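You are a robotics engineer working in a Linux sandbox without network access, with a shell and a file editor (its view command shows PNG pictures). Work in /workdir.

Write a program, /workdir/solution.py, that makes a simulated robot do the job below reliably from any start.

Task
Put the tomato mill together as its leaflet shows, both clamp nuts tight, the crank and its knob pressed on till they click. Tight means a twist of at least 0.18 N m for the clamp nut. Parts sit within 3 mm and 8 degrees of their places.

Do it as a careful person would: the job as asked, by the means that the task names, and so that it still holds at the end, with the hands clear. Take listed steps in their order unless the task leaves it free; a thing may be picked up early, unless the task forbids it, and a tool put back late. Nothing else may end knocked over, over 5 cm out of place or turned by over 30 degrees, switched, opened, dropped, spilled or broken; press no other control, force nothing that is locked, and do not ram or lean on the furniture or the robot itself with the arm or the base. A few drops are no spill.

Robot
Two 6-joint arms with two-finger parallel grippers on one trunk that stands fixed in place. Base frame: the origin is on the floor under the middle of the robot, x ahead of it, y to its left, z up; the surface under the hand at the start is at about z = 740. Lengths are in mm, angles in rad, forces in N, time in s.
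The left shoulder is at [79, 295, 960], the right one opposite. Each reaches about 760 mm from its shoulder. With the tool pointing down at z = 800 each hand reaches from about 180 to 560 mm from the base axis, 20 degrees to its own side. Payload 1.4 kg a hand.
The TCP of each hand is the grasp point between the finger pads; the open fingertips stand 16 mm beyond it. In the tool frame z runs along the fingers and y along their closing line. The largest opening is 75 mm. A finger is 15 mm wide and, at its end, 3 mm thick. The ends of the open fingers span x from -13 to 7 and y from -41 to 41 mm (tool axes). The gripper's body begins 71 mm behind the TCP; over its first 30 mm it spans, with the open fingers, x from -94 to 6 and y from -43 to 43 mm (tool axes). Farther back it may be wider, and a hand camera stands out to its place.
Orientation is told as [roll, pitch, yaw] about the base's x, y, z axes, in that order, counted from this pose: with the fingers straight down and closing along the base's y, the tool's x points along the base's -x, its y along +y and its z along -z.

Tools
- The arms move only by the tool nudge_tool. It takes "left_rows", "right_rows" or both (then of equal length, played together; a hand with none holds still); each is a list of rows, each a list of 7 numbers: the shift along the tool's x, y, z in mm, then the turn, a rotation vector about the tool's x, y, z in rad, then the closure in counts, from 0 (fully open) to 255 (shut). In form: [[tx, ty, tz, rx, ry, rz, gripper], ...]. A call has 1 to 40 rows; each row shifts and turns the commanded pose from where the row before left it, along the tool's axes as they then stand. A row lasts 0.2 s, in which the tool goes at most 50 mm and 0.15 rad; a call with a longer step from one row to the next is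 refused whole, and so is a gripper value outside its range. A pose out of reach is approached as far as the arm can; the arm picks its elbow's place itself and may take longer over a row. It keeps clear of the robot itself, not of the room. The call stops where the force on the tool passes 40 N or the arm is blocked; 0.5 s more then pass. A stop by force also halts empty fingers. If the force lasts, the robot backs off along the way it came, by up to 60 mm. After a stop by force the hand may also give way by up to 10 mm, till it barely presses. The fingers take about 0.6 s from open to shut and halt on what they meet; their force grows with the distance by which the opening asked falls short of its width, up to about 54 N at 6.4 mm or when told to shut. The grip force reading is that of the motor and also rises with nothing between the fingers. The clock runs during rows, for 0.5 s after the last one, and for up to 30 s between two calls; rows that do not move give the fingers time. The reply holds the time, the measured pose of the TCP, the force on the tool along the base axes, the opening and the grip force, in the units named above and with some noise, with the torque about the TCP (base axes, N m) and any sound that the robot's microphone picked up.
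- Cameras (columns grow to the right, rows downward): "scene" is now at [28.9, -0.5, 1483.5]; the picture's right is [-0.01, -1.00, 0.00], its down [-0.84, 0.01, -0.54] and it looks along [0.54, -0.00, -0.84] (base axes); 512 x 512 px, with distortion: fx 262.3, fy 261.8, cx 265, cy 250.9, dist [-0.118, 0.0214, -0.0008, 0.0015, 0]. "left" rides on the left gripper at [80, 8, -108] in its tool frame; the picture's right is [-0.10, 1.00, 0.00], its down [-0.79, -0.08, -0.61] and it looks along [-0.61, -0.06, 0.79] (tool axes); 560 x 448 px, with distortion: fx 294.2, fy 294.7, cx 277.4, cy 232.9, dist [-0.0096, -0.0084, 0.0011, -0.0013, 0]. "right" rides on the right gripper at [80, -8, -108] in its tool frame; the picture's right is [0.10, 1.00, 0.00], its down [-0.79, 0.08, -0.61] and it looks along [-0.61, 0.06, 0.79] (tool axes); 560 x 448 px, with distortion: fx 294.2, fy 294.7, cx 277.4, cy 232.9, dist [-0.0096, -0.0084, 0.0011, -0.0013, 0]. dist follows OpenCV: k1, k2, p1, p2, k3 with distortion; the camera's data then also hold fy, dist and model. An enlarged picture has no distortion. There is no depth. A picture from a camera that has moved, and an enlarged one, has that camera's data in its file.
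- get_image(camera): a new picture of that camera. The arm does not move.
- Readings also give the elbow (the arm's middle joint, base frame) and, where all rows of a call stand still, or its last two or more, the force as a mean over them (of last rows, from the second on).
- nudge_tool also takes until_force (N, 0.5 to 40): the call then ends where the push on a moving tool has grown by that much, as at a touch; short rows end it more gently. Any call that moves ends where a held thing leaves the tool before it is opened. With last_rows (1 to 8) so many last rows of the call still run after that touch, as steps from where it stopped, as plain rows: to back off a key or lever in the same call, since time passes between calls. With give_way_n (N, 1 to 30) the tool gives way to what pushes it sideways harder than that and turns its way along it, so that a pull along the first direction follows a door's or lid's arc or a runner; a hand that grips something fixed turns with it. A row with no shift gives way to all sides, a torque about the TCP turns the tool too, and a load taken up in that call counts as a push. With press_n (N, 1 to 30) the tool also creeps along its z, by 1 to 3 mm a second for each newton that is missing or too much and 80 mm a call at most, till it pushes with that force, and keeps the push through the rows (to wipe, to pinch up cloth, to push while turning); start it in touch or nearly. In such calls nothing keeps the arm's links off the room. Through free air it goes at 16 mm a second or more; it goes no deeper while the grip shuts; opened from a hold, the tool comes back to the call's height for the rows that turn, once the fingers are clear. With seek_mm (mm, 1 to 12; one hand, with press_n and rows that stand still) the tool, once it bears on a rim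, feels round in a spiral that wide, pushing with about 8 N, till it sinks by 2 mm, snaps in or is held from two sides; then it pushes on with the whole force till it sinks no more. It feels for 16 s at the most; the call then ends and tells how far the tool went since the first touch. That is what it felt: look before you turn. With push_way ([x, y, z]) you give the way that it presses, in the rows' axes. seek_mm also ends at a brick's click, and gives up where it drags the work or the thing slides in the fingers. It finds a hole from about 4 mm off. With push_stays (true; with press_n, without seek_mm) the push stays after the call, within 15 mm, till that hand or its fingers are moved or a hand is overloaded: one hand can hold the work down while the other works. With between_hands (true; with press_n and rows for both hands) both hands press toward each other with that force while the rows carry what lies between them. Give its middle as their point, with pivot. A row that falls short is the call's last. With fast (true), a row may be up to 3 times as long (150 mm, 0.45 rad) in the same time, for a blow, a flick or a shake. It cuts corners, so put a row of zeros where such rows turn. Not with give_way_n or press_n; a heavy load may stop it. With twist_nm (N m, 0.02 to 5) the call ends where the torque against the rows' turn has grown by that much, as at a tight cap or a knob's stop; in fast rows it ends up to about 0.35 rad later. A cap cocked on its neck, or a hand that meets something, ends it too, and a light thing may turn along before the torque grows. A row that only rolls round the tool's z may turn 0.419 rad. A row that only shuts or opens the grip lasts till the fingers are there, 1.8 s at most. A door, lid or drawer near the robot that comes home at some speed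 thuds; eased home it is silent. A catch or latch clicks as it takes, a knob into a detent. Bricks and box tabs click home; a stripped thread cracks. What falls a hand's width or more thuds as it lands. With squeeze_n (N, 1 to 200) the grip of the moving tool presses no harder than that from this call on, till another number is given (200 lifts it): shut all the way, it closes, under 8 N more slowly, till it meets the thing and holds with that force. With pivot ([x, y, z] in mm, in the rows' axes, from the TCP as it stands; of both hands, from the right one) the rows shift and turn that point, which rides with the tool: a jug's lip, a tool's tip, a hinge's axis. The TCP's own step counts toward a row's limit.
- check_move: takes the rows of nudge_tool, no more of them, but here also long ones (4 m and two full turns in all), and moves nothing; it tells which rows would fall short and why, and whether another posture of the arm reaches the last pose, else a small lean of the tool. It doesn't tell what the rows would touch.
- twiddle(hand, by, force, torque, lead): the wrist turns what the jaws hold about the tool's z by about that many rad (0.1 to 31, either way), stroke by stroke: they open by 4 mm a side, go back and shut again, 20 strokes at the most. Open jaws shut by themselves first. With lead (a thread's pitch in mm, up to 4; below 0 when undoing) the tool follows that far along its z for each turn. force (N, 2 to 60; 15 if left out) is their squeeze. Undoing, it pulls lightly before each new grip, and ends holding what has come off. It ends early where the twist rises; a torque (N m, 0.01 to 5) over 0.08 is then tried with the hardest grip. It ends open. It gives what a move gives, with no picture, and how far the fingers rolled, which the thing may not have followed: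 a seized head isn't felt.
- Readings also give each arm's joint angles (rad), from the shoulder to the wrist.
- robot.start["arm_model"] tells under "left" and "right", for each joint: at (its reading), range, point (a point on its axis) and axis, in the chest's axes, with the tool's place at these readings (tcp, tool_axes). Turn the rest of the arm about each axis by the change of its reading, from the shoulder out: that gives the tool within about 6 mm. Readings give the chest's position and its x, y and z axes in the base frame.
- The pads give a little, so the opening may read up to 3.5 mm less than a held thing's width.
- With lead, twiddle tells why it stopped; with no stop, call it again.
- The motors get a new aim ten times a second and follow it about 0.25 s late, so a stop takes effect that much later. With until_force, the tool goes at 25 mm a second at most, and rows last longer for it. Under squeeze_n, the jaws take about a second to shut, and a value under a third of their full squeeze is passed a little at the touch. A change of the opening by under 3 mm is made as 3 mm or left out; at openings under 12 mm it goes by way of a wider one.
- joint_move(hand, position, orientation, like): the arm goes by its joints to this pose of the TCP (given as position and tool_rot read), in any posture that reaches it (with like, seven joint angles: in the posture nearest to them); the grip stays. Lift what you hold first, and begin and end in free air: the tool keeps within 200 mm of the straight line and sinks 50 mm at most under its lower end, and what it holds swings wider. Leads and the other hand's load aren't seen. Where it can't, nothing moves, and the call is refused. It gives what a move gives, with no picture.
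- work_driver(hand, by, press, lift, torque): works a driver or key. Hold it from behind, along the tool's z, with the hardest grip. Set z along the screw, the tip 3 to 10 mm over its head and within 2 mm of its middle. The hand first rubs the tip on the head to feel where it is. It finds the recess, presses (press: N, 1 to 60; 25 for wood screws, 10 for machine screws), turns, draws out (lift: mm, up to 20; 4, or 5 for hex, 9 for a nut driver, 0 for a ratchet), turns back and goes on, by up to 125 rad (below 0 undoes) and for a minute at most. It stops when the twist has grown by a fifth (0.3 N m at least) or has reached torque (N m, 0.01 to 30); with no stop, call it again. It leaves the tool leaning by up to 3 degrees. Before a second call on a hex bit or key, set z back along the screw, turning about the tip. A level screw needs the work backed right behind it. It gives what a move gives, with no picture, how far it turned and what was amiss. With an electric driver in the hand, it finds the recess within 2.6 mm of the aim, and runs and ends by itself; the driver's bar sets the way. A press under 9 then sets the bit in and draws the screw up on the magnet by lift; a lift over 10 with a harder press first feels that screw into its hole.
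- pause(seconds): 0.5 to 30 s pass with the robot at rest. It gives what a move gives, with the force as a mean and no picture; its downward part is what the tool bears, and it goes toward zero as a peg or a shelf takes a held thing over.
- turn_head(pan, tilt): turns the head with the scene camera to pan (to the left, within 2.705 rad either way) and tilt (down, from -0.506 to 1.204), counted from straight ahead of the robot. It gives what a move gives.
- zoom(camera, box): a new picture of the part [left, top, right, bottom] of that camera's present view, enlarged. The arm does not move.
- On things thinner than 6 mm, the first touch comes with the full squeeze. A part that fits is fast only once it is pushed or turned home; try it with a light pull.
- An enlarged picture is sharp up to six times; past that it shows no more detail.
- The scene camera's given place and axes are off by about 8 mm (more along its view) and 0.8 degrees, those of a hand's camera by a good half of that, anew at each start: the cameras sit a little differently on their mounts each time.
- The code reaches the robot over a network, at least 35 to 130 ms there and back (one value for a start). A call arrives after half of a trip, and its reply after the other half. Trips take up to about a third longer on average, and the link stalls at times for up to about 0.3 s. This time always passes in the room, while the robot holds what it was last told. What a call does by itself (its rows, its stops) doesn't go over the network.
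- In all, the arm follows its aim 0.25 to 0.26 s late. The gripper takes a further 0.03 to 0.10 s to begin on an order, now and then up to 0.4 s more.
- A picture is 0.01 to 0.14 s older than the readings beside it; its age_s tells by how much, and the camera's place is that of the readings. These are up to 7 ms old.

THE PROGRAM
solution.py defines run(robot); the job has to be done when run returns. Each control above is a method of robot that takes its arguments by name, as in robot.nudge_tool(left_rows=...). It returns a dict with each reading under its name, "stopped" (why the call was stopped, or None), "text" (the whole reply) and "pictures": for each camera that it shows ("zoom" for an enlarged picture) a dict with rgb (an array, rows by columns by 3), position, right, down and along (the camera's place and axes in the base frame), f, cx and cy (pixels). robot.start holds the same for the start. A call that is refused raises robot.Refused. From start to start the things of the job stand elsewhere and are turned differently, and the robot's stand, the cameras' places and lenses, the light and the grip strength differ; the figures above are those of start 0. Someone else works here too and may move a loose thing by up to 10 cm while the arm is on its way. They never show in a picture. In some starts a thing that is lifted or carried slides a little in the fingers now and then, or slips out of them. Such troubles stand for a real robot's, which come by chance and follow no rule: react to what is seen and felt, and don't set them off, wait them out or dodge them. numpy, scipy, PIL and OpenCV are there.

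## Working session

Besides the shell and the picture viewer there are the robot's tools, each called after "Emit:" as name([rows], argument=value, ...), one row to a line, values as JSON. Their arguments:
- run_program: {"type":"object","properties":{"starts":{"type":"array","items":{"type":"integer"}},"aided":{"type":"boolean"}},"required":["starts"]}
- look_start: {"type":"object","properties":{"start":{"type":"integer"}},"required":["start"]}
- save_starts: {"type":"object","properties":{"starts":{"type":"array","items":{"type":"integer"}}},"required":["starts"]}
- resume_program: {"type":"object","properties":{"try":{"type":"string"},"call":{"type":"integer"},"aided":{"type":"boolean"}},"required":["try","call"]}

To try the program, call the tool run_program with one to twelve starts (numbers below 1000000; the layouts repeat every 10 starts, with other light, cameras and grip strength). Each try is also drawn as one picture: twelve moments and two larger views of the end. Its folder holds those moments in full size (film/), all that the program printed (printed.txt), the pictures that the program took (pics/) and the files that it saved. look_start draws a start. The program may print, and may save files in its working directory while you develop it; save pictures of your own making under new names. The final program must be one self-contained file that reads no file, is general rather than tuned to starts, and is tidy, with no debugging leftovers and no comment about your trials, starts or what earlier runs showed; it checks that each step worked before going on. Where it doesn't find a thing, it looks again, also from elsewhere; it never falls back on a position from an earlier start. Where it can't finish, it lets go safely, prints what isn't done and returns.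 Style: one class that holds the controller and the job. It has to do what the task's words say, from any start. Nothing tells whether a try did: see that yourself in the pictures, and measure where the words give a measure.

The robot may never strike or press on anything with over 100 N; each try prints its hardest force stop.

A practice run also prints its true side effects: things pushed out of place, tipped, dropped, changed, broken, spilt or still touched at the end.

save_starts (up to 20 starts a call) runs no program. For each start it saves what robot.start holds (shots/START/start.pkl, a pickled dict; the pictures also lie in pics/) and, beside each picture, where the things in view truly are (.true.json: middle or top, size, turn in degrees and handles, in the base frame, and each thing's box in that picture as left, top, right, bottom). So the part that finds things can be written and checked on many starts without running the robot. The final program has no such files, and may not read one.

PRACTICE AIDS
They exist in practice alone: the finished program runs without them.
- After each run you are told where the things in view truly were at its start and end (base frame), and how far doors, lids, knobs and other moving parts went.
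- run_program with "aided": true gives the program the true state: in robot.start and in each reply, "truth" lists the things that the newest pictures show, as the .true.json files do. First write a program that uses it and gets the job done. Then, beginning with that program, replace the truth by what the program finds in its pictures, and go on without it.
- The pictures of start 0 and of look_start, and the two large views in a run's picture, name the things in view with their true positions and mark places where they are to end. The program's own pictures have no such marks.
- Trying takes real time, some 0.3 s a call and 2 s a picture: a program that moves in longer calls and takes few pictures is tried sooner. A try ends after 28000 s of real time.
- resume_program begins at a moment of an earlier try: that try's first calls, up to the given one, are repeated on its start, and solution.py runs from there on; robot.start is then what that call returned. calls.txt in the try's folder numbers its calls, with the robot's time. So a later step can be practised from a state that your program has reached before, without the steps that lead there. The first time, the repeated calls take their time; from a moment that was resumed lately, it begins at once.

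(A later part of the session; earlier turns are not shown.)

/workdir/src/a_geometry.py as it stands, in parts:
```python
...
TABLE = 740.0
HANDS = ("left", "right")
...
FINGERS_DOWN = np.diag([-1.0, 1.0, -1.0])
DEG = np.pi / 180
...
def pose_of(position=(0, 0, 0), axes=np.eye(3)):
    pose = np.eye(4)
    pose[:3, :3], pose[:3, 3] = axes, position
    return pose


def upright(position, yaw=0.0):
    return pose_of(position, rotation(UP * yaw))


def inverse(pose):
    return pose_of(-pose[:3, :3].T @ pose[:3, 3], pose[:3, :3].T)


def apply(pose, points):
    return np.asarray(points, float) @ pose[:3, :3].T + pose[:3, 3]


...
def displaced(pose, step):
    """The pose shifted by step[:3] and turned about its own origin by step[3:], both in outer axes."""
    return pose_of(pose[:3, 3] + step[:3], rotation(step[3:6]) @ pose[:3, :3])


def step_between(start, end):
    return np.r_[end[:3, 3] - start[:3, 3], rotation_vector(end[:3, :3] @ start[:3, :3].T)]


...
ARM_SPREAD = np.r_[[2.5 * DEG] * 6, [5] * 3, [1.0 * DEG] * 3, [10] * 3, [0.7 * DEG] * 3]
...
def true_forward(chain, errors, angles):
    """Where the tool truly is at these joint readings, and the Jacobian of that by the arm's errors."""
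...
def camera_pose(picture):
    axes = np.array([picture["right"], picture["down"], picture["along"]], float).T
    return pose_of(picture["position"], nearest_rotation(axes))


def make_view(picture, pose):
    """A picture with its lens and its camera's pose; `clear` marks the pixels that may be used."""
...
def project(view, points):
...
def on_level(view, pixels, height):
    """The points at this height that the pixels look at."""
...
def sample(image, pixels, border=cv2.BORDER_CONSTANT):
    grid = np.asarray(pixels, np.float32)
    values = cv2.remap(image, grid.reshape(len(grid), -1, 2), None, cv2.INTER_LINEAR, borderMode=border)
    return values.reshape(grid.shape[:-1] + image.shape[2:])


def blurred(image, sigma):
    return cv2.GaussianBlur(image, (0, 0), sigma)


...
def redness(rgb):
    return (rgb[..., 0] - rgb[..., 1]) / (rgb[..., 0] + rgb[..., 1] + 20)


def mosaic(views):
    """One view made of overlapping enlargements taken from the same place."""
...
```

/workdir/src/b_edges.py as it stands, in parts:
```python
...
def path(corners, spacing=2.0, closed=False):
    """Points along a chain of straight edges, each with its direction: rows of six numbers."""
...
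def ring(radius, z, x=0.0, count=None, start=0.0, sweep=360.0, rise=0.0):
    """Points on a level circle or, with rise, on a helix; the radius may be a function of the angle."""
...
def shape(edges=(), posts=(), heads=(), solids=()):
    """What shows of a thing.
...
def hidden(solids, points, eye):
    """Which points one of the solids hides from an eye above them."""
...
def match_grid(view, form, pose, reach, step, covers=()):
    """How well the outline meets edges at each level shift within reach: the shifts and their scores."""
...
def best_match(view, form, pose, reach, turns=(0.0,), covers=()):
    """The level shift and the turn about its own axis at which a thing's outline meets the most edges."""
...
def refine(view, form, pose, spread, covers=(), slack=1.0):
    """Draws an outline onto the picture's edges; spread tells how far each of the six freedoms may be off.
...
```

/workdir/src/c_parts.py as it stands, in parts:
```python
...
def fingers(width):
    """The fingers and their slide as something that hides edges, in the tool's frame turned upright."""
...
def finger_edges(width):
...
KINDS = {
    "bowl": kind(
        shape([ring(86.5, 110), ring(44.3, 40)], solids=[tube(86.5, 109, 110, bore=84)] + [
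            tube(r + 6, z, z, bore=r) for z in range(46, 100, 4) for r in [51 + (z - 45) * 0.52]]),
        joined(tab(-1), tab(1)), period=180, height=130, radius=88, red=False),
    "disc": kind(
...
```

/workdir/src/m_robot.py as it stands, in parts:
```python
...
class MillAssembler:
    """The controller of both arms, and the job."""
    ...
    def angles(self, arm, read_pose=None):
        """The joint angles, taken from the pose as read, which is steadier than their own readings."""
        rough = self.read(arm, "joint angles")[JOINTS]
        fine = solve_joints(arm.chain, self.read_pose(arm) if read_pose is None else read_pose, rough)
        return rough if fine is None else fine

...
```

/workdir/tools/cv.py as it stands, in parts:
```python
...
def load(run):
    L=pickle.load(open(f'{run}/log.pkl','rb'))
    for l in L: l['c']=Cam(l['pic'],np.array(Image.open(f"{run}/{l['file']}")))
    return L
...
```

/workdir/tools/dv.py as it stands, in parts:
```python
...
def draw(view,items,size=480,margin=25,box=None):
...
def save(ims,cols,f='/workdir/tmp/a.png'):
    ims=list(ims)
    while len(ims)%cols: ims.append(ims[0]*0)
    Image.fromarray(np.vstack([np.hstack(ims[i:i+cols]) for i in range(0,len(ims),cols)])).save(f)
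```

Emit:
run_program(starts=[20,21,22,23,24,25,27,29], aided=true)

```text
start 20: the program ran to its end; ended at 94 s after 90 calls; force stops 0; side effects: none; picture: runs/009_start20/film.png
truly, at the start (base frame, mm): tomato mill bowl middle [571.0, 99.0, 805.0], turned -87.0 degrees; sieve disc middle [446.0, -146.0, 751.0], turned 96.0 degrees; mill paddle middle [654.0, -129.0, 789.0], turned 101.0 degrees; bridge bar middle [514.0, -254.0, 754.0], turned 5.0 degrees; bearing bush middle [421.0, -44.0, 748.0], turned 143.0 degrees; clamp nut middle [367.0, 111.0, 747.0], turned -132.0 degrees; clamp nut middle [289.0, 160.0, 747.0], turned -60.0 degrees; mill crank middle [288.0, 251.0, 753.0], turned -73.0 degrees; crank knob middle [387.0, 245.0, 760.0], turned -6.0 degrees; wooden rest middle [514.0, -254.0, 746.0], turned 5.0 degrees; mozzarella slice middle [457.0, 378.0, 754.0], turned -90.0 degrees; sausage slice middle [523.0, 378.0, 754.0], turned -53.0 degrees; mozzarella slice middle [460.0, 442.0, 754.0], turned 90.0 degrees
truly, at the end (base frame, mm): tomato mill bowl middle [571.0, 99.0, 805.0], turned -87.0 degrees; sieve disc middle [446.0, -146.0, 751.0], turned 96.0 degrees; mill paddle middle [654.0, -129.0, 789.0], turned 101.0 degrees; bridge bar middle [514.0, -254.0, 754.0], turned 5.0 degrees; bearing bush middle [421.0, -44.0, 748.0], turned 143.0 degrees; clamp nut middle [367.0, 111.0, 747.0], turned -132.0 degrees; clamp nut middle [289.0, 160.0, 747.0], turned -60.0 degrees; mill crank middle [288.0, 251.0, 753.0], turned -73.0 degrees; crank knob middle [387.0, 245.0, 760.0], turned -6.0 degrees; mozzarella slice middle [460.0, 442.0, 754.0], turned 90.0 degrees; mozzarella slice middle [457.0,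 378.0, 754.0], turned -90.0 degrees; tomato half middle [526.0, 442.0, 756.0], turned 127.0 degrees; sausage slice middle [523.0, 378.0, 754.0], turned -53.0 degrees; prep board middle [557.0, 410.0, 744.0], turned -90.0 degrees; wooden rest middle [514.0, -254.0, 746.0], turned 5.0 degrees; tomato half middle [592.0, 442.0, 756.0], turned 164.0 degrees

start 21: the program ran to its end; ended at 98 s after 90 calls; force stops 0; side effects: none; picture: runs/009_start21/film.png
truly, at the start (base frame, mm): tomato mill bowl middle [565.0, -22.0, 805.0], turned -88.0 degrees; sieve disc middle [353.0, -139.0, 751.0], turned 116.0 degrees; mill paddle middle [538.0, -247.0, 789.0], turned 84.0 degrees; bridge bar middle [568.0, -345.0, 754.0], turned 7.0 degrees; bearing bush middle [405.0, -15.0, 748.0], turned -21.0 degrees; clamp nut middle [656.0, 172.0, 747.0], turned 141.0 degrees; clamp nut middle [446.0, 154.0, 747.0], turned -166.0 degrees; mill crank middle [354.0, 222.0, 753.0], turned 169.0 degrees; crank knob middle [360.0, 104.0, 760.0], turned 58.0 degrees; mozzarella slice middle [457.0, 278.0, 754.0], turned -90.0 degrees; mozzarella slice middle [460.0, 342.0, 754.0], turned 90.0 degrees; sausage slice middle [523.0, 278.0, 754.0], turned -53.0 degrees; tomato half middle [526.0, 342.0, 756.0], turned 127.0 degrees; prep board middle [557.0, 310.0, 744.0], turned -90.0 degrees; sausage slice middle [589.0, 278.0, 754.0], turned -16.0 degrees; tomato half middle [592.0, 342.0, 756.0], turned 164.0 degrees
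truly, at the end (base frame, mm): tomato mill bowl middle [565.0, -22.0, 805.0], turned -88.0 degrees; sieve disc middle [353.0, -139.0, 751.0], turned 116.0 degrees; mill paddle middle [538.0, -247.0, 789.0], turned 84.0 degrees; bridge bar middle [568.0, -345.0, 754.0], turned 7.0 degrees; bearing bush middle [405.0, -15.0, 748.0], turned -21.0 degrees; clamp nut middle [656.0, 172.0, 747.0], turned 141.0 degrees; clamp nut middle [446.0, 154.0, 747.0], turned -166.0 degrees; mill crank middle [354.0, 222.0, 753.0], turned 169.0 degrees; crank knob middle [360.0, 104.0, 760.0], turned 58.0 degrees; mozzarella slice middle [460.0, 342.0, 754.0], turned 90.0 degrees; mozzarella slice middle [457.0, 278.0, 754.0], turned -90.0 degrees; tomato half middle [526.0, 342.0, 756.0], turned 127.0 degrees; pizza base middle [557.0, 565.0, 761.0], turned -90.0 degrees; sausage slice middle [523.0, 278.0, 754.0], turned -53.0 degrees; round board middle [557.0, 565.0, 746.0], turned 90.0 degrees; wooden rest middle [568.0, -345.0, 746.0], turned 7.0 degrees

start 22: the program ran to its end; ended at 101 s after 90 calls; force stops 0; side effects: none; picture: runs/009_start22/film.png
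truly, at the start (base frame, mm): tomato mill bowl middle [588.0, -84.0, 805.0], turned -86.0 degrees; sieve disc middle [398.0, -287.0, 751.0], turned 98.0 degrees; mill paddle middle [599.0, -290.0, 789.0], turned -1.0 degrees; bridge bar middle [542.0, -385.0, 754.0], turned -1.0 degrees; bearing bush middle [378.0, -44.0, 748.0], turned 45.0 degrees; clamp nut middle [309.0, -75.0, 747.0], turned 28.0 degrees; clamp nut middle [475.0, 127.0, 747.0], turned 161.0 degrees; mill crank middle [618.0, 133.0, 753.0], turned -30.0 degrees; crank knob middle [374.0, 198.0, 760.0], turned 27.0 degrees; mozzarella slice middle [457.0, 228.0, 754.0], turned -90.0 degrees; mozzarella slice middle [460.0, 292.0, 754.0], turned 90.0 degrees; sausage slice middle [523.0, 228.0, 754.0], turned -53.0 degrees; tomato half middle [526.0, 292.0, 756.0], turned 127.0 degrees; wooden rest middle [542.0, -385.0, 746.0], turned -1.0 degrees; prep board middle [557.0, 260.0, 744.0], turned -90.0 degrees
truly, at the end (base frame, mm): tomato mill bowl middle [588.0, -84.0, 805.0], turned -86.0 degrees; sieve disc middle [398.0, -287.0, 751.0], turned 98.0 degrees; mill paddle middle [599.0, -290.0, 789.0], turned -1.0 degrees; bridge bar middle [542.0, -385.0, 754.0], turned -1.0 degrees; bearing bush middle [378.0, -44.0, 748.0], turned 45.0 degrees; clamp nut middle [309.0, -75.0, 747.0], turned 28.0 degrees; clamp nut middle [475.0, 127.0, 747.0], turned 161.0 degrees; mill crank middle [618.0, 133.0, 753.0], turned -30.0 degrees; crank knob middle [374.0, 198.0, 760.0], turned 27.0 degrees; mozzarella slice middle [460.0, 292.0, 754.0], turned 90.0 degrees; mozzarella slice middle [457.0, 228.0, 754.0], turned -90.0 degrees; wooden rest middle [542.0, -385.0, 746.0], turned -1.0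 degrees; pizza base middle [557.0, 515.0, 761.0], turned -90.0 degrees; tomato half middle [526.0, 292.0, 756.0], turned 127.0 degrees; round board middle [557.0, 515.0, 746.0], turned 90.0 degrees; sausage slice middle [523.0, 228.0, 754.0], turned -53.0 degrees

start 23: the program ran to its end; ended at 97 s after 90 calls; force stops 0; side effects: none; picture: runs/009_start23/film.png
truly, at the start (base frame, mm): tomato mill bowl middle [582.0, 24.0, 805.0], turned -90.0 degrees; sieve disc middle [356.0, -114.0, 751.0], turned -100.0 degrees; mill paddle middle [651.0, -195.0, 789.0], turned 110.0 degrees; bridge bar middle [456.0, -231.0, 754.0], turned -6.0 degrees; bearing bush middle [392.0, 41.0, 748.0], turned 104.0 degrees; clamp nut middle [420.0, -17.0, 747.0], turned 80.0 degrees; clamp nut middle [503.0, 220.0, 747.0], turned -34.0 degrees; mill crank middle [579.0, 225.0, 753.0], turned -80.0 degrees; crank knob middle [410.0, 213.0, 760.0], turned 64.0 degrees; wooden rest middle [456.0, -231.0, 746.0], turned -6.0 degrees; mozzarella slice middle [510.0, 392.0, 754.0], turned 90.0 degrees; mozzarella slice middle [507.0, 328.0, 754.0], turned -90.0 degrees; tomato half middle [576.0, 392.0, 756.0], turned 127.0 degrees
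truly, at the end (base frame, mm): tomato mill bowl middle [582.0, 24.0, 805.0], turned -90.0 degrees; sieve disc middle [356.0, -114.0, 751.0], turned -100.0 degrees; mill paddle middle [651.0, -195.0, 789.0], turned 110.0 degrees; bridge bar middle [456.0, -231.0, 754.0], turned -6.0 degrees; bearing bush middle [392.0, 41.0, 748.0], turned 104.0 degrees; clamp nut middle [420.0, -17.0, 747.0], turned 80.0 degrees; clamp nut middle [503.0, 220.0, 747.0], turned -34.0 degrees; mill crank middle [579.0, 225.0, 753.0], turned -80.0 degrees; crank knob middle [410.0, 213.0, 760.0], turned 64.0 degrees; mozzarella slice middle [510.0, 392.0, 754.0], turned 90.0 degrees; mozzarella slice middle [507.0, 328.0, 754.0], turned -90.0 degrees; wooden rest middle [456.0, -231.0, 746.0], turned -6.0 degrees; tomato half middle [576.0, 392.0, 756.0], turned 127.0 degrees; sausage slice middle [573.0, 328.0, 754.0], turned -53.0 degrees

start 24: the program ran to its end; ended at 94 s after 90 calls; force stops 0; side effects: none; picture: runs/009_start24/film.png
truly, at the start (base frame, mm): tomato mill bowl middle [513.0, 34.0, 805.0], turned -88.0 degrees; sieve disc middle [336.0, -205.0, 751.0], turned 138.0 degrees; mill paddle middle [559.0, -204.0, 789.0], turned 93.0 degrees; bridge bar middle [625.0, -309.0, 754.0], turned 11.0 degrees; bearing bush middle [362.0, 132.0, 748.0], turned 27.0 degrees; clamp nut middle [261.0, 102.0, 747.0], turned 179.0 degrees; clamp nut middle [329.0, -12.0, 747.0], turned 25.0 degrees; mill crank middle [530.0, 234.0, 753.0], turned 95.0 degrees; crank knob middle [424.0, 242.0, 760.0], turned 149.0 degrees; mozzarella slice middle [457.0, 328.0, 754.0], turned -90.0 degrees; mozzarella slice middle [460.0, 392.0, 754.0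], turned 90.0 degrees; tomato half middle [526.0, 392.0, 756.0], turned 127.0 degrees; prep board middle [557.0, 360.0, 744.0], turned -90.0 degrees
truly, at the end (base frame, mm): tomato mill bowl middle [513.0, 34.0, 805.0], turned -88.0 degrees; sieve disc middle [336.0, -205.0, 751.0], turned 138.0 degrees; mill paddle middle [559.0, -204.0, 789.0], turned 93.0 degrees; bridge bar middle [625.0, -309.0, 754.0], turned 11.0 degrees; bearing bush middle [362.0, 132.0, 748.0], turned 27.0 degrees; clamp nut middle [261.0, 102.0, 747.0], turned 179.0 degrees; clamp nut middle [329.0, -12.0, 747.0], turned 25.0 degrees; mill crank middle [530.0, 234.0, 753.0], turned 95.0 degrees; crank knob middle [424.0, 242.0, 760.0], turned 149.0 degrees; mozzarella slice middle [460.0, 392.0, 754.0], turned 90.0 degrees; mozzarella slice middle [457.0, 328.0, 754.0], turned -90.0 degrees; tomato half middle [526.0, 392.0, 756.0], turned 127.0 degrees; sausage slice middle [523.0, 328.0, 754.0], turned -53.0 degrees; prep board middle [557.0, 360.0, 744.0], turned -90.0 degrees; pizza base middle [557.0, 615.0, 761.0], turned -90.0 degrees; tomato half middle [592.0, 392.0, 756.0], turned 164.0 degrees

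start 25: the program ran to its end; ended at 95 s after 90 calls; force stops 0; side effects: none; picture: runs/009_start25/film.png
truly, at the start (base frame, mm): tomato mill bowl middle [582.0, 74.0, 805.0], turned -90.0 degrees; sieve disc middle [497.0, -145.0, 751.0], turned -3.0 degrees; mill paddle middle [642.0, -142.0, 789.0], turned 105.0 degrees; bridge bar middle [528.0, -260.0, 754.0], turned 12.0 degrees; bearing bush middle [326.0, 221.0, 748.0], turned 157.0 degrees; clamp nut middle [426.0, -23.0, 747.0], turned -63.0 degrees; clamp nut middle [554.0, 261.0, 747.0], turned 21.0 degrees; mill crank middle [321.0, 142.0, 753.0], turned 41.0 degrees; crank knob middle [435.0, 239.0, 760.0], turned 33.0 degrees; wooden rest middle [528.0, -260.0, 746.0], turned 12.0 degrees; mozzarella slice middle [507.0, 378.0, 754.0], turned -90.0 degrees; mozzarella slice middle [510.0, 442.0, 754.0], turned 90.0 degrees; sausage slice middle [573.0, 378.0, 754.0], turned -53.0 degrees
truly, at the end (base frame, mm): tomato mill bowl middle [582.0, 74.0, 805.0], turned -90.0 degrees; sieve disc middle [497.0, -145.0, 751.0], turned -3.0 degrees; mill paddle middle [642.0, -142.0, 789.0], turned 105.0 degrees; bridge bar middle [528.0, -260.0, 754.0], turned 12.0 degrees; bearing bush middle [326.0, 221.0, 748.0], turned 157.0 degrees; clamp nut middle [426.0, -23.0, 747.0], turned -63.0 degrees; clamp nut middle [554.0, 261.0, 747.0], turned 21.0 degrees; mill crank middle [321.0, 142.0, 753.0], turned 41.0 degrees; crank knob middle [435.0, 239.0, 760.0], turned 33.0 degrees; mozzarella slice middle [510.0, 442.0, 754.0], turned 90.0 degrees; mozzarella slice middle [507.0, 378.0, 754.0], turned -90.0 degrees; tomato half middle [576.0, 442.0, 756.0], turned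 127.0 degrees; sausage slice middle [573.0, 378.0, 754.0], turned -53.0 degrees; wooden rest middle [528.0, -260.0, 746.0], turned 12.0 degrees; prep board middle [607.0, 410.0, 744.0], turned -90.0 degrees

start 27: the program ran to its end; ended at 100 s after 90 calls; force stops 0; side effects: none; picture: runs/009_start27/film.png
truly, at the start (base frame, mm): tomato mill bowl middle [532.0, 74.0, 805.0], turned -90.0 degrees; sieve disc middle [460.0, -149.0, 751.0], turned 1.0 degrees; mill paddle middle [594.0, -140.0, 789.0], turned 94.0 degrees; bridge bar middle [503.0, -265.0, 754.0], turned -6.0 degrees; bearing bush middle [330.0, 104.0, 748.0], turned -74.0 degrees; clamp nut middle [645.0, 276.0, 747.0], turned -99.0 degrees; clamp nut middle [575.0, 254.0, 747.0], turned 171.0 degrees; mill crank middle [464.0, 294.0, 753.0], turned -28.0 degrees; crank knob middle [375.0, 231.0, 760.0], turned 8.0 degrees; wooden rest middle [503.0, -265.0, 746.0], turned -6.0 degrees; mozzarella slice middle [457.0, 378.0, 754.0], turned -90.0 degrees; mozzarella slice middle [460.0, 442.0, 754.0], turned 90.0 degrees; sausage slice middle [523.0, 378.0, 754.0], turned -53.0 degrees; tomato half middle [526.0, 442.0, 756.0], turned 127.0 degrees; prep board middle [557.0, 410.0, 744.0], turned -90.0 degrees; sausage slice middle [589.0, 378.0, 754.0], turned -16.0 degrees
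truly, at the end (base frame, mm): tomato mill bowl middle [532.0, 74.0, 805.0], turned -90.0 degrees; sieve disc middle [460.0, -149.0, 751.0], turned 1.0 degrees; mill paddle middle [594.0, -140.0, 789.0], turned 94.0 degrees; bridge bar middle [503.0, -265.0, 754.0], turned -6.0 degrees; bearing bush middle [330.0, 104.0, 748.0], turned -74.0 degrees; clamp nut middle [645.0, 276.0, 747.0], turned -99.0 degrees; clamp nut middle [575.0, 254.0, 747.0], turned 171.0 degrees; mill crank middle [464.0, 294.0, 753.0], turned -28.0 degrees; crank knob middle [375.0, 231.0, 760.0], turned 8.0 degrees; mozzarella slice middle [460.0, 442.0, 754.0], turned 90.0 degrees; mozzarella slice middle [457.0, 378.0, 754.0], turned -90.0 degrees; tomato half middle [526.0, 442.0, 756.0], turned 127.0 degrees; sausage slice middle [523.0, 378.0, 754.0], turned -53.0 degrees; prep board middle [557.0, 410.0, 744.0], turned -90.0 degrees; wooden rest middle [503.0, -265.0, 746.0], turned -6.0 degrees; tomato half middle [592.0, 442.0, 756.0], turned 164.0 degrees

start 29: the program ran to its end; ended at 97 s after 90 calls; force stops 0; side effects: none; picture: runs/009_start29/film.png
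truly, at the start (base frame, mm): tomato mill bowl middle [532.0, 24.0, 805.0], turned -90.0 degrees; sieve disc middle [343.0, -8.0, 751.0], turned -178.0 degrees; mill paddle middle [526.0, -206.0, 789.0], turned -8.0 degrees; bridge bar middle [496.0, -324.0, 754.0], turned -3.0 degrees; bearing bush middle [388.0, 170.0, 748.0], turned -128.0 degrees; clamp nut middle [624.0, 254.0, 747.0], turned 15.0 degrees; clamp nut middle [339.0, 222.0, 747.0], turned -80.0 degrees; mill crank middle [463.0, 213.0, 753.0], turned -29.0 degrees; crank knob middle [623.0, -160.0, 760.0], turned -121.0 degrees; mozzarella slice middle [457.0, 328.0, 754.0], turned -90.0 degrees; mozzarella slice middle [460.0, 392.0, 754.0], turned 90.0 degrees; sausage slice middle [523.0, 328.0, 754.0], turned -53.0 degrees; wooden rest middle [496.0, -324.0, 746.0], turned -3.0 degrees; tomato half middle [526.0, 392.0, 756.0], turned 127.0 degrees; prep board middle [557.0, 360.0, 744.0], turned -90.0 degrees; sausage slice middle [589.0, 328.0, 754.0], turned -16.0 degrees
truly, at the end (base frame, mm): tomato mill bowl middle [532.0, 24.0, 805.0], turned -90.0 degrees; sieve disc middle [343.0, -8.0, 751.0], turned -178.0 degrees; mill paddle middle [526.0, -206.0, 789.0], turned -8.0 degrees; bridge bar middle [496.0, -324.0, 754.0], turned -3.0 degrees; bearing bush middle [388.0, 170.0, 748.0], turned -128.0 degrees; clamp nut middle [624.0, 254.0, 747.0], turned 15.0 degrees; clamp nut middle [339.0, 222.0, 747.0], turned -80.0 degrees; mill crank middle [463.0, 213.0, 753.0], turned -29.0 degrees; crank knob middle [623.0, -160.0, 760.0], turned -121.0 degrees; mozzarella slice middle [460.0, 392.0, 754.0], turned 90.0 degrees; mozzarella slice middle [457.0, 328.0, 754.0], turned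 -90.0 degrees; wooden rest middle [496.0, -324.0, 746.0], turned -3.0 degrees; tomato half middle [526.0, 392.0, 756.0], turned 127.0 degrees; sausage slice middle [523.0, 328.0, 754.0], turned -53.0 degrees; prep board middle [557.0, 360.0, 744.0], turned -90.0 degrees; pizza base middle [557.0, 615.0, 761.0], turned -90.0 degrees
```

```bash
cd /workdir && cat >> tools/dv.py <<'E'
def records(run):
    out=[]
    with open(f'/workdir/runs/{run}/rec.pkl','rb') as f:
        while True:
            try: out.append(pickle.load(f))
            except (EOFError,pickle.UnpicklingError): break
    return out
def dec(rep):
    return dict(rep,pictures={k:dict(v,rgb=cv2.imdecode(v['rgb'],1)) for k,v in rep['pictures'].items()})
def pic(rep): return list(dec(rep)['pictures'].values())[0]
def truth_poses(T):
    out=[]
    for t in T:
        n=t['name'].split()[-1]
        if n not in KINDS: continue
        a=t['yaw']*DEG; d=np.array([np.cos(a),np.sin(a),0]); c=np.array([*t['centre'][:2],t['foot_top_z'][0]])
        if n=='crank': c=c-28.3*d
        if n=='bowl': c=c+51*d; a+=np.pi/2
        out.append((n,upright(c,a)))
    return out
E
cat > src/d_finding.py <<'E'


# ---------------------------------------------------------------- finding the parts

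BAR_REST = 12.0     # the bar lies on two wooden blocks


def candidates(view, form, height, area, count):
    """The places within the area (x0, x1, y0, y1) where an outline meets the most edges."""
    x0, x1, y0, y1 = area
    places, scores = [], []
    for x in np.arange(x0 + 45, x1 + 45, 90):
        for y in np.arange(y0 + 45, y1 + 45, 90):
            shifts, score = match_grid(view, form, upright((x, y, height)), 45, 1.5)
            places.append(shifts + (x, y))
            scores.append(score)
    places, scores = np.vstack(places), np.concatenate(scores)
    for _ in range(count):
        place = places[scores.argmax()]
        scores[np.abs(places - place).max(1) < 8] = -np.inf
        yield upright(np.r_[place, height])


def colour_at(view, pose, points):
    return np.median(sample(view.rgb, project(view, apply(pose, points[:, :3]))), 0)


def colours_fit(view, name, pose):
    """Whether a small part's top has its colour, and the ground round it is bare table."""
    if name not in ("nut", "knob", "bush"):
        return True
    part = KINDS[name]
    top = colour_at(view, pose, ring(8.5, part.height))
    ground = colour_at(view, pose, ring(part.radius + 12, 0))
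    if "table" not in view.cache:
        view.cache["table"] = np.median(view.rgb[view.clear > 0.5][::7])
    if ground.mean() > 1.55 * view.cache["table"] or redness(ground) > 0.1:
        return False
    if part.red:
        return redness(top) > 0.25
    return redness(top) < 0.1 and top.mean() > 1.25 * ground.mean()


def turns_of(name):
    part = KINDS[name]
    return np.arange(0, max(part.period, 1), {"bar": 1, "bowl": 1.5, "crank": 2}.get(name, 5)) * DEG


def find(view, name, area, height=TABLE):
    """Likely poses of a part that stands at this height within the area, as (score, pose), the best first."""
    part, found = KINDS[name], []
    for pose in candidates(view, part.core, height, area, 25):
        if colours_fit(view, name, pose):
            pose, _ = best_match(view, part.form, pose, 2.5, turns_of(name))
            pose = refine(view, part.form, pose, [2, 2, 0, 0, 0, 3 * DEG * bool(part.period)], slack=1.5).pose
            found.append((best_match(view, part.form, pose, 0)[1], pose))
    return sorted(found, key=lambda entry: -entry[0])
E
cat > tmp/s.py <<'E'
import sys; sys.path.insert(0,'tools')
from dv import *
for s in (20,21,22,23,24,25,27,29):
    R=records(f'009_start{s}')
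    T=truth_poses([r for n,k,r in R if n=='get_image'][0]['truth'])
    V=mosaic([make_view(p,camera_pose(p)) for p in [pic(r) for n,k,r in R if n=='zoom']])
    print(s,V.rgb.shape,V.focal); items=[]; o=''
    for n in KINDS:
        t=time.time(); F=find(V,n,(225,720,-470,380),TABLE+BAR_REST*(n=='bar')); t=time.time()-t
        ok=[min(np.linalg.norm(p[:2,3]-q[:2,3]) for m,q in T if m==n)<35 for _,p in F]
        k=1+(n=='nut'); items+=[(KINDS[n].form,p) for _,p in F[:k]]
        o+=' | %s %s'%(n,' '.join('%.2f%s'%(f[0],'*' if g else '') for f,g in zip(F[:k+1],ok)))
        if s==20: o+=' %.1fs'%t
    print(o)
    if s==21: save([draw(V,items,size=1400)[300:1100]],1)
E
python3 tmp/s.py
```

```text
20 (771, 1321, 3) [1053.1 1053.1]
 | bowl 0.66* 0.46* 8.0s | disc 0.88* 0.35 1.1s | paddle 0.58* 0.40* 1.8s | bar 0.91* 0.34 2.3s | bush 1.00* 0.37 0.7s | nut 0.84* 0.70 0.44 0.7s | crank 0.84* 0.38 5.7s | knob 0.88* 0.51 0.7s
21 (771, 1320, 3) [1049.5 1049.5]
 | bowl 0.67* 0.66* | disc 0.91* 0.36 | paddle 0.60* 0.41* | bar 0.88* 0.37 | bush 1.00* 0.45 | nut 0.87* 0.85* 0.85* | crank 0.81* 0.34 | knob 0.77* 0.45
22 (774, 1326, 3) [1057.6 1057.6]
 | bowl 0.67* 0.66* | disc 0.76* 0.32 | paddle 0.75* 0.33 | bar 0.96* 0.36 | bush 1.03* 0.41 | nut 0.90* 0.89* 0.63 | crank 0.73* 0.37 | knob 0.84* 0.57
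23 (772, 1324, 3) [1053.7 1053.7]
 | bowl 0.69* 0.68* | disc 0.76* 0.39 | paddle 0.66* 0.51* | bar 1.00* 0.37 | bush 0.99* 0.43 | nut 0.89* 0.86* 0.71 | crank 0.69* 0.41 | knob 0.97* 0.49
24 (772, 1320, 3) [1043.2 1043.2]
 | bowl 0.46* 0.43* | disc 0.64* 0.38 | paddle 0.55* 0.34 | bar 0.76* 0.34 | bush 0.94* 0.53 | nut 0.82* 0.81* 0.56 | crank 0.65* 0.38 | knob 0.67* 0.61
25 (771, 1319, 3) [1052. 1052.]
 | bowl 0.70* 0.43* | disc 0.80* 0.36 | paddle 0.67* 0.45* | bar 0.99* 0.37 | bush 0.87* 0.48 | nut 0.90* 0.86* 0.69 | crank 0.80* 0.47* | knob 0.91* 0.50
27 (773, 1321, 3) [1053.4 1053.4]
 | bowl 0.58* 0.46* | disc 0.79* 0.37 | paddle 0.63* 0.40* | bar 0.81* 0.34 | bush 0.97* 0.39 | nut 0.88* 0.86* 0.69 | crank 0.76* 0.36 | knob 0.85* 0.42
29 (772, 1324, 3) [1052.9 1052.9]
 | bowl 0.60* 0.60* | disc 0.68* 0.37* | paddle 0.68* 0.29 | bar 0.80* 0.37 | bush 0.94* 0.44 | nut 0.86* 0.85* 0.70 | crank 0.81* 0.42 | knob 0.98* 0.62
```

View /workdir/tmp/a.png

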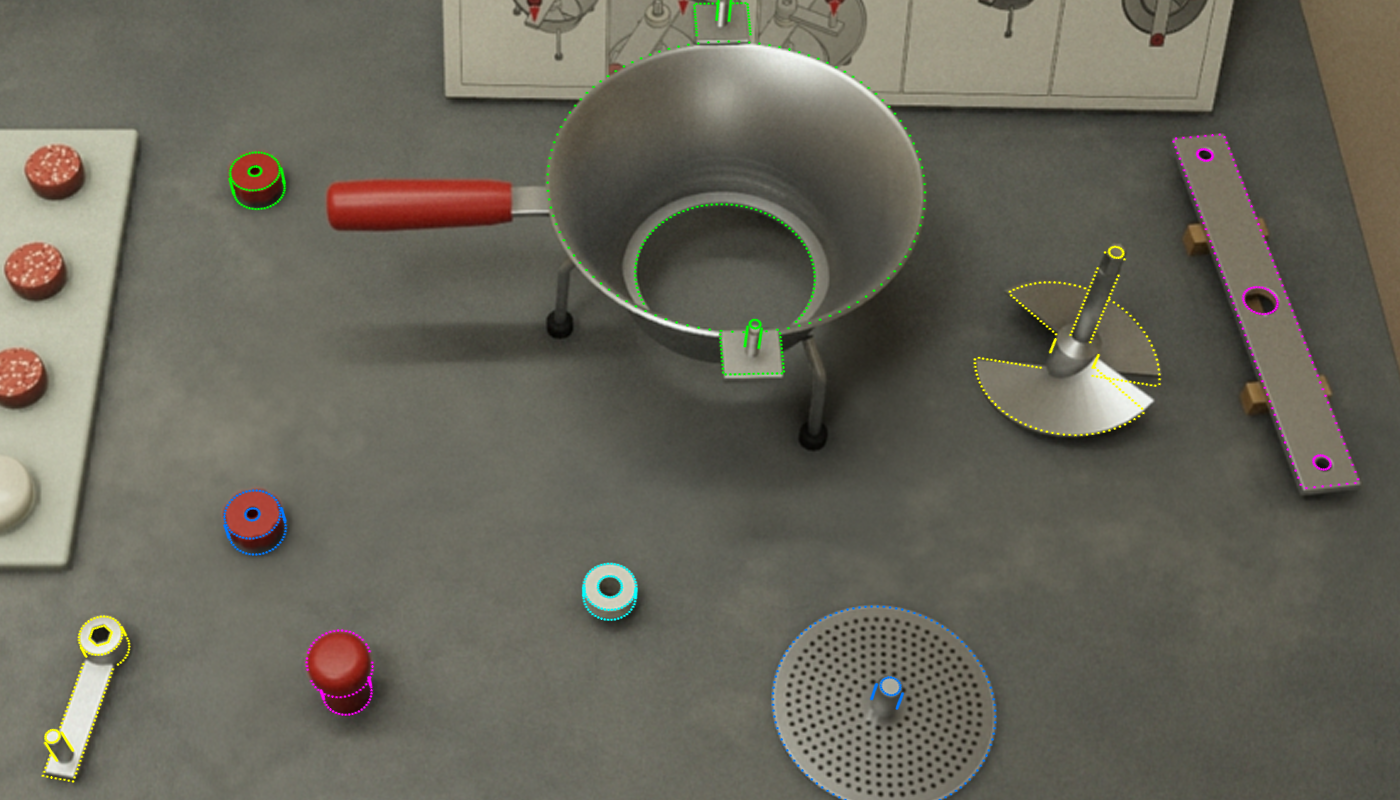

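```bash
cd /workdir && cat > src/e_calibration.py <<'E'


# ---------------------------------------------------------------- calibration on the table's grain

MAP_CORNER = np.array([190.0, -470.0])
MAP_POINTS = np.dstack([np.mgrid[:570, :900].transpose(1, 2, 0) + MAP_CORNER, np.full((570, 900), TABLE)])
HEAD_SPREAD = np.r_[[10] * 3, [0.8 * DEG] * 3]
PLAY_SPREAD = np.r_[[0.5] * 3, [0.12 * DEG] * 3]     # what one picture's pose may differ from the arm's model


def table_grain(view, covers=()):
    """The fine pattern of the bare table as seen from above, a pixel to the mm, and where it is known."""
    smooth = blurred(view.rgb, 1.5)
    grey = np.log(smooth.mean(2) + 5)
    tint = (smooth[..., 0] - smooth[..., 2]) / (smooth.sum(2) + 10)
    slope = np.hypot(cv2.Sobel(grey, -1, 1, 0), cv2.Sobel(grey, -1, 0, 1)) / 8
    pixels = project(view, MAP_POINTS)
    coarse = MAP_POINTS[3::6, 3::6]
    free = (view.pose[2, 3] - TABLE > 0.5 * np.linalg.norm(coarse - view.pose[:3, 3], axis=2)).ravel()
    for cover, pose in covers:
        free &= ~hidden(cover.solids, apply(inverse(pose), coarse.reshape(-1, 3)), apply(inverse(pose), view.pose[:3, 3]))
    even = cv2.erode(((slope < 0.02) * view.clear).astype(np.float32), np.ones((7, 7)), borderValue=0)
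    known = (sample(even, pixels) > 0.99) & np.kron(free.reshape(coarse.shape[:2]), np.ones((6, 6), bool))
    middle = known & (np.abs(MAP_POINTS[..., 1]) < 260) & (MAP_POINTS[..., 0] > 230)
    grey, tint = sample(grey, pixels), sample(blurred(tint, 1.5), pixels)
    if middle.any():
        known &= (np.abs(tint - np.median(tint[middle])) < 0.04) & (np.abs(grey - np.median(grey[middle]) + 0.15) < 0.55)
    known = cv2.erode(known.astype(np.float32), np.ones((3, 3)))

    def mean_around(image, sigma):
        return blurred(image * known, sigma) / (blurred(known, sigma) + 1e-3)

    grain = sample(blurred(np.log(view.rgb.mean(2) + 5), 0.7), pixels)
    grain -= grain.max()
    grain = mean_around(grain, 1.3) - mean_around(grain, 5)
    return np.clip(grain - mean_around(grain, 5), -0.03, 0.03) * known, known


def grain_matches(seen, chart, reach):
    """Patches of one view of the grain that are found again in the chart: their places in both."""
    half = 22 if reach > 10 else 16
    size = 2 * half + 1
    usable = np.minimum(cv2.blur(seen[1], (size, size)), cv2.blur(chart[1], (size, size))) > 0.7
    margin, pairs = half + reach, []
    for i in range(margin, usable.shape[0] - margin, 16):
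        for j in range(margin, usable.shape[1] - margin, 16):
            if usable[i, j]:
                score = cv2.matchTemplate(chart[0][i - margin:i + margin + 1, j - margin:j + margin + 1],
                                          seen[0][i - half:i + half + 1, j - half:j + half + 1], cv2.TM_CCOEFF_NORMED)
                a, b = np.unravel_index(score.argmax(), score.shape)
                if score[a, b] > 0.4 and min(a, b) > 0 and max(a, b) < 2 * reach:
                    fine = [(s[2] - s[0]) / (4 * s[1] - 2 * s[0] - 2 * s[2] + 1e-9)
                            for s in (score[a - 1:a + 2, b], score[a, b - 1:b + 2])]
                    pairs.append([MAP_POINTS[i, j], MAP_POINTS[i + a - reach, j + b - reach] + np.r_[fine, 0]])
    pairs = np.array(pairs).reshape(-1, 2, 3)
    if len(pairs) >= 10:
        _, agree = cv2.findHomography(pairs[:, 0, :2], pairs[:, 1, :2], cv2.RANSAC, 1.2 + reach / 30, maxIters=5000)
        if agree is not None and agree.sum() >= 10:
            return pairs[agree.ravel() > 0]
    return pairs[:0]


def on_table(view, pixels, pivot):
    """Where pixels meet the table, and how that changes as the camera is displaced about the pivot."""
    points = on_level(view, pixels, TABLE)
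    rays = points - view.pose[:3, 3]
    along_table = np.concatenate([np.tile(np.eye(2), (len(rays), 1, 1)), -rays[:, :2, None] / rays[:, 2:, None]], 2)
    turned = np.cross((points - pivot)[:, None], along_table)
    return points[:, :2].ravel(), np.concatenate([along_table, turned], 2).reshape(-1, 6)


def lens_at(view, pose):
    return SimpleNamespace(focal=view.focal, centre=view.centre, distortion=view.distortion, pose=pose)


def adjust(head, arms, sightings):
    """Corrects the head camera and the arms so that all cameras see the table's grain in the same places.

    A sighting holds the pixels of the same spots in a hand's picture and in the head's.
    """
    size = len(ARM_SPREAD)
    spread = np.r_[HEAD_SPREAD, np.tile(ARM_SPREAD, len(arms))]
    state = np.concatenate([head.errors] + [arm.errors for arm in arms])
    for width in (30, 10, 3, 1, 0.6, 0.6):
        information, pull, plays = np.diag(spread ** -2), -state / spread ** 2, []
        above = lens_at(head.chart_lens, displaced(head.chart_lens.pose, state[:6]))
        for sighting in sightings:
            arm = arms[sighting.hand]
            columns = np.r_[:6, 6 + size * sighting.hand:6 + size * (sighting.hand + 1)]
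            tool, by_errors = true_forward(arm.chain, state[columns[6:]], sighting.angles)
            tool = displaced(tool, sighting.play)
            near, by_tool = on_table(lens_at(sighting.lens, tool @ arm.mount), sighting.pixels, tool[:3, 3])
            far, by_head = on_table(above, sighting.head_pixels, above.pose[:3, 3])
            miss = far - near
            weight = 1 / (1 + (miss / width) ** 2) / 0.7 ** 2
            jacobian = np.hstack([by_tool, -by_head, by_tool @ by_errors])
            block, push = jacobian.T @ (jacobian * weight[:, None]), jacobian.T @ (weight * miss)
            own = np.linalg.inv(block[:6, :6] + np.diag(PLAY_SPREAD ** -2))
            alone, coupling = own @ (push[:6] - sighting.play / PLAY_SPREAD ** 2), own @ block[:6, 6:]
            information[np.ix_(columns, columns)] += block[6:, 6:] - block[6:, :6] @ coupling
            pull[columns] += push[6:] - block[6:, :6] @ alone
            plays.append((sighting, alone, coupling, columns))
            sighting.miss = float(np.median(np.abs(miss)))
        change = np.linalg.solve(information, pull)
        state = state + change
        for sighting, alone, coupling, columns in plays:
            sighting.play = sighting.play + alone - coupling @ change[columns]
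    head.errors = state[:6]
    for k, arm in enumerate(arms):
        arm.errors = state[6 + size * k:6 + size * (k + 1)]


def true_mount(picture, given_mount, width):
    """Where a hand's camera truly sits on the tool, from where it sees the open fingers."""
    view, form = make_view(picture, given_mount), finger_edges(width)
    pose, _ = max((best_match(view, form, pose_of((0, 0, z)), 14) for z in range(-12, 13, 3)), key=lambda m: m[1])
    for _ in range(2):
        fit = refine(view, form, pose_of(pose[:3, 3]), [4] * 3 + [0.5 * DEG] * 3, slack=1.5)
        pose = fit.pose
    return inverse(pose) @ given_mount, fit.share
E
cat > tmp/c.py <<'E'
import sys; sys.path.insert(0,'tools')
from dv import *
FLIP=pose_of((0,0,0),FINGERS_DOWN)
for s in map(int,sys.argv[1:]):
    R=records(f'009_start{s}'); t0=time.time()
    m=MillAssembler(SimpleNamespace(start=dec(R[0][2])))
    V=mosaic([make_view(p,camera_pose(p)) for p in [pic(r) for n,k,r in R if n=='zoom']])
    head=SimpleNamespace(errors=np.zeros(6),chart_lens=V); chart=table_grain(V)
    for a in m.arms: a.mount,sh=true_mount(m.reading['pictures'][a.name],a.given_mount,75); print(s,a.name,step_between(a.given_mount,a.mount)*[1,1,1,57,57,57],round(sh,2))
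    S=[]
    for n,k,r in R:
        if 'left_position' in r: m.reading=r
        if n=='get_image' and k['camera']!='scene':
            h=HANDS.index(k['camera']); a=m.arms[h]; p=pic(r); q=m.angles(a,camera_pose(p)@inverse(a.given_mount))
            play=np.zeros(6); cnt=[]; new=[]
            for reach in (45,6):
                T=displaced(true_forward(a.chain,a.errors,q)[0],play); v=make_view(p,T@a.mount)
                pairs=grain_matches(table_grain(v,[(fingers(75),T@FLIP)]),chart,reach if reach>10 else 28); cnt.append(len(pairs))
                if not len(pairs): break
                new=[SimpleNamespace(hand=h,angles=q,play=play,lens=lens_at(v,None),pixels=project(v,pairs[:,0]),head_pixels=project(V,pairs[:,1]),cnt=cnt)]
                adjust(head,m.arms,S+new); play=new[0].play
            S+=new
            if not new: print('none',cnt)
    for x in S: print(x.hand,x.angles,x.cnt,round(x.miss,2),x.play*[1,1,1,57,57,57])
    print('head',head.errors*[1,1,1,57,57,57],time.time()-t0)
    for a in m.arms: print(a.errors*np.where(ARM_SPREAD<1,57.3,1))
    V.pose=displaced(V.pose,head.errors)
    T=truth_poses([r for n,k,r in R if n=='get_image'][0]['truth'])
    for n,p in T:
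        f=KINDS[n].form; q,sc=best_match(V,f,p,25); q=refine(V,f,q,[2,2,0,0,0,.05*bool(KINDS[n].period)]).pose
        print(n,(q[:2,3]-p[:2,3]).round(1),round(sc,2),colours_fit(V,n,q),end='; ')
    print()
E
python3 tmp/c.py 20
```

```text
20 left [-3.69 -2.28 -3.29 -0.07  0.62 -0.08] 0.89
20 right [-3.5   1.77  5.89  0.05  0.04 -0.56] 0.89
0 [ 0.26  0.19  1.76  1.18  1.57 -0.09] [167, 183] 0.23 [-0.39  0.25 -0.02  0.06 -0.08  0.14]
0 [ 0.65  0.22  1.73  1.16  1.5  -1.09] [173, 163] 0.32 [ 0.26  0.53  0.11  0.07 -0.03  0.19]
0 [ 0.64  0.67  1.12  1.35  1.57 -0.07] [215, 233] 0.24 [ 0.32  0.08 -0.25 -0.01 -0.01 -0.13]
0 [ 0.64  0.68  1.11  1.35  1.57 -0.07] [232, 219] 0.25 [ 0.21 -0.46 -0.2   0.01  0.05 -0.14]
0 [0.6  0.49 1.37 1.25 1.65 1.12] [258, 271] 0.22 [ 0.03  0.73  0.25 -0.02  0.07 -0.2 ]
0 [ 0.48  0.15  1.85  0.53  1.55 -0.03] [59, 57] 0.37 [ 0.16 -0.19  0.19  0.07 -0.04  0.07]
0 [0.22 0.6  1.21 0.95 1.59 0.04] [51, 55] 0.28 [-0.36 -0.17  0.03  0.08 -0.09 -0.18]
0 [0.21 0.83 0.8  1.16 1.58 0.03] [27, 36] 0.23 [-0.13 -0.26 -0.06 -0.1   0.03 -0.05]
0 [0.21 0.83 0.8  1.16 1.58 0.03] [28, 41] 0.19 [-0.21 -0.19 -0.34 -0.07  0.06  0.  ]
0 [ 0.48  0.2   1.82  1.19  1.61 -0.38] [161, 169] 0.17 [ 0.02 -0.03  0.12 -0.04  0.03  0.17]
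0 [ 0.48  0.2   1.83  1.19  1.6  -0.38] [170, 180] 0.17 [ 0.1  -0.29  0.14 -0.05 -0.11  0.13]
1 [ 0.27  0.2   1.76  1.18  1.57 -0.08] [130, 241] 0.18 [-0.4   0.17 -0.18  0.01 -0.05 -0.03]
1 [ 0.64  0.21  1.74  1.15  1.5  -1.09] [197, 223] 0.13 [ 0.31 -0.55  0.64 -0.13 -0.01 -0.22]
1 [ 0.63  0.67  1.12  1.34  1.57 -0.07] [303, 317] 0.17 [-0.1   0.08  0.2  -0.05  0.09  0.21]
1 [ 0.63  0.67  1.12  1.34  1.57 -0.07] [308, 322] 0.17 [ 0.17  0.39  0.08 -0.01  0.05  0.16]
1 [0.61 0.49 1.37 1.26 1.65 1.12] [289, 308] 0.2 [-0.07 -0.63 -0.08 -0.03  0.    0.18]
1 [ 0.49  0.15  1.86  0.54  1.56 -0.03] [161, 165] 0.24 [ 0.09  0.09  0.54 -0.12  0.13  0.04]
1 [0.22 0.59 1.22 0.94 1.58 0.03] [58, 63] 0.19 [-0.34 -0.29 -0.41 -0.05  0.07  0.02]
1 [0.2  0.81 0.83 1.15 1.58 0.03] [47, 51] 0.27 [ 0.24  0.24  0.17  0.01 -0.16  0.1 ]
1 [0.2  0.81 0.83 1.15 1.58 0.03] [49, 52] 0.3 [-0.23  0.28 -0.58 -0.03  0.06  0.09]
1 [ 0.47  0.2   1.82  1.2   1.6  -0.39] [190, 213] 0.2 [ 0.35  0.36 -0.27  0.16 -0.17 -0.4 ]
1 [ 0.47  0.2   1.82  1.2   1.6  -0.39] [190, 210] 0.2 [-0.04 -0.12 -0.12  0.12 -0.13 -0.18]
head [ 3.07  2.44  3.81 -0.3   0.13  0.16] 13.702546119689941
[ 0.01  1.   -0.77 -0.33 -0.02 -1.81  1.09  0.51 -7.8  -0.1  -0.31  0.16  2.78 -1.5  -9.64  0.08 -0.97  0.06]
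[-0.07  0.8  -1.1  -2.62 -1.67 -2.43  0.53 -0.69 -5.21  0.02 -0.28 -0.37 -5.84 -0.94 -6.64  0.04 -0.55 -0.02]
bowl [5.8 2.3] 0.67 True; disc [7.2 2.2] 0.86 True; paddle [7.4 2.2] 0.58 True; bar [7.8 3.5] 0.92 True; bush [7.2 1. ] 1.0 True; nut [ 6.5 -0.5] 0.82 True; nut [ 5.9 -1.1] 0.79 False; crank [ 6.4 -2. ] 0.81 True; knob [ 4.9 -0.2] 0.88 True; 
```

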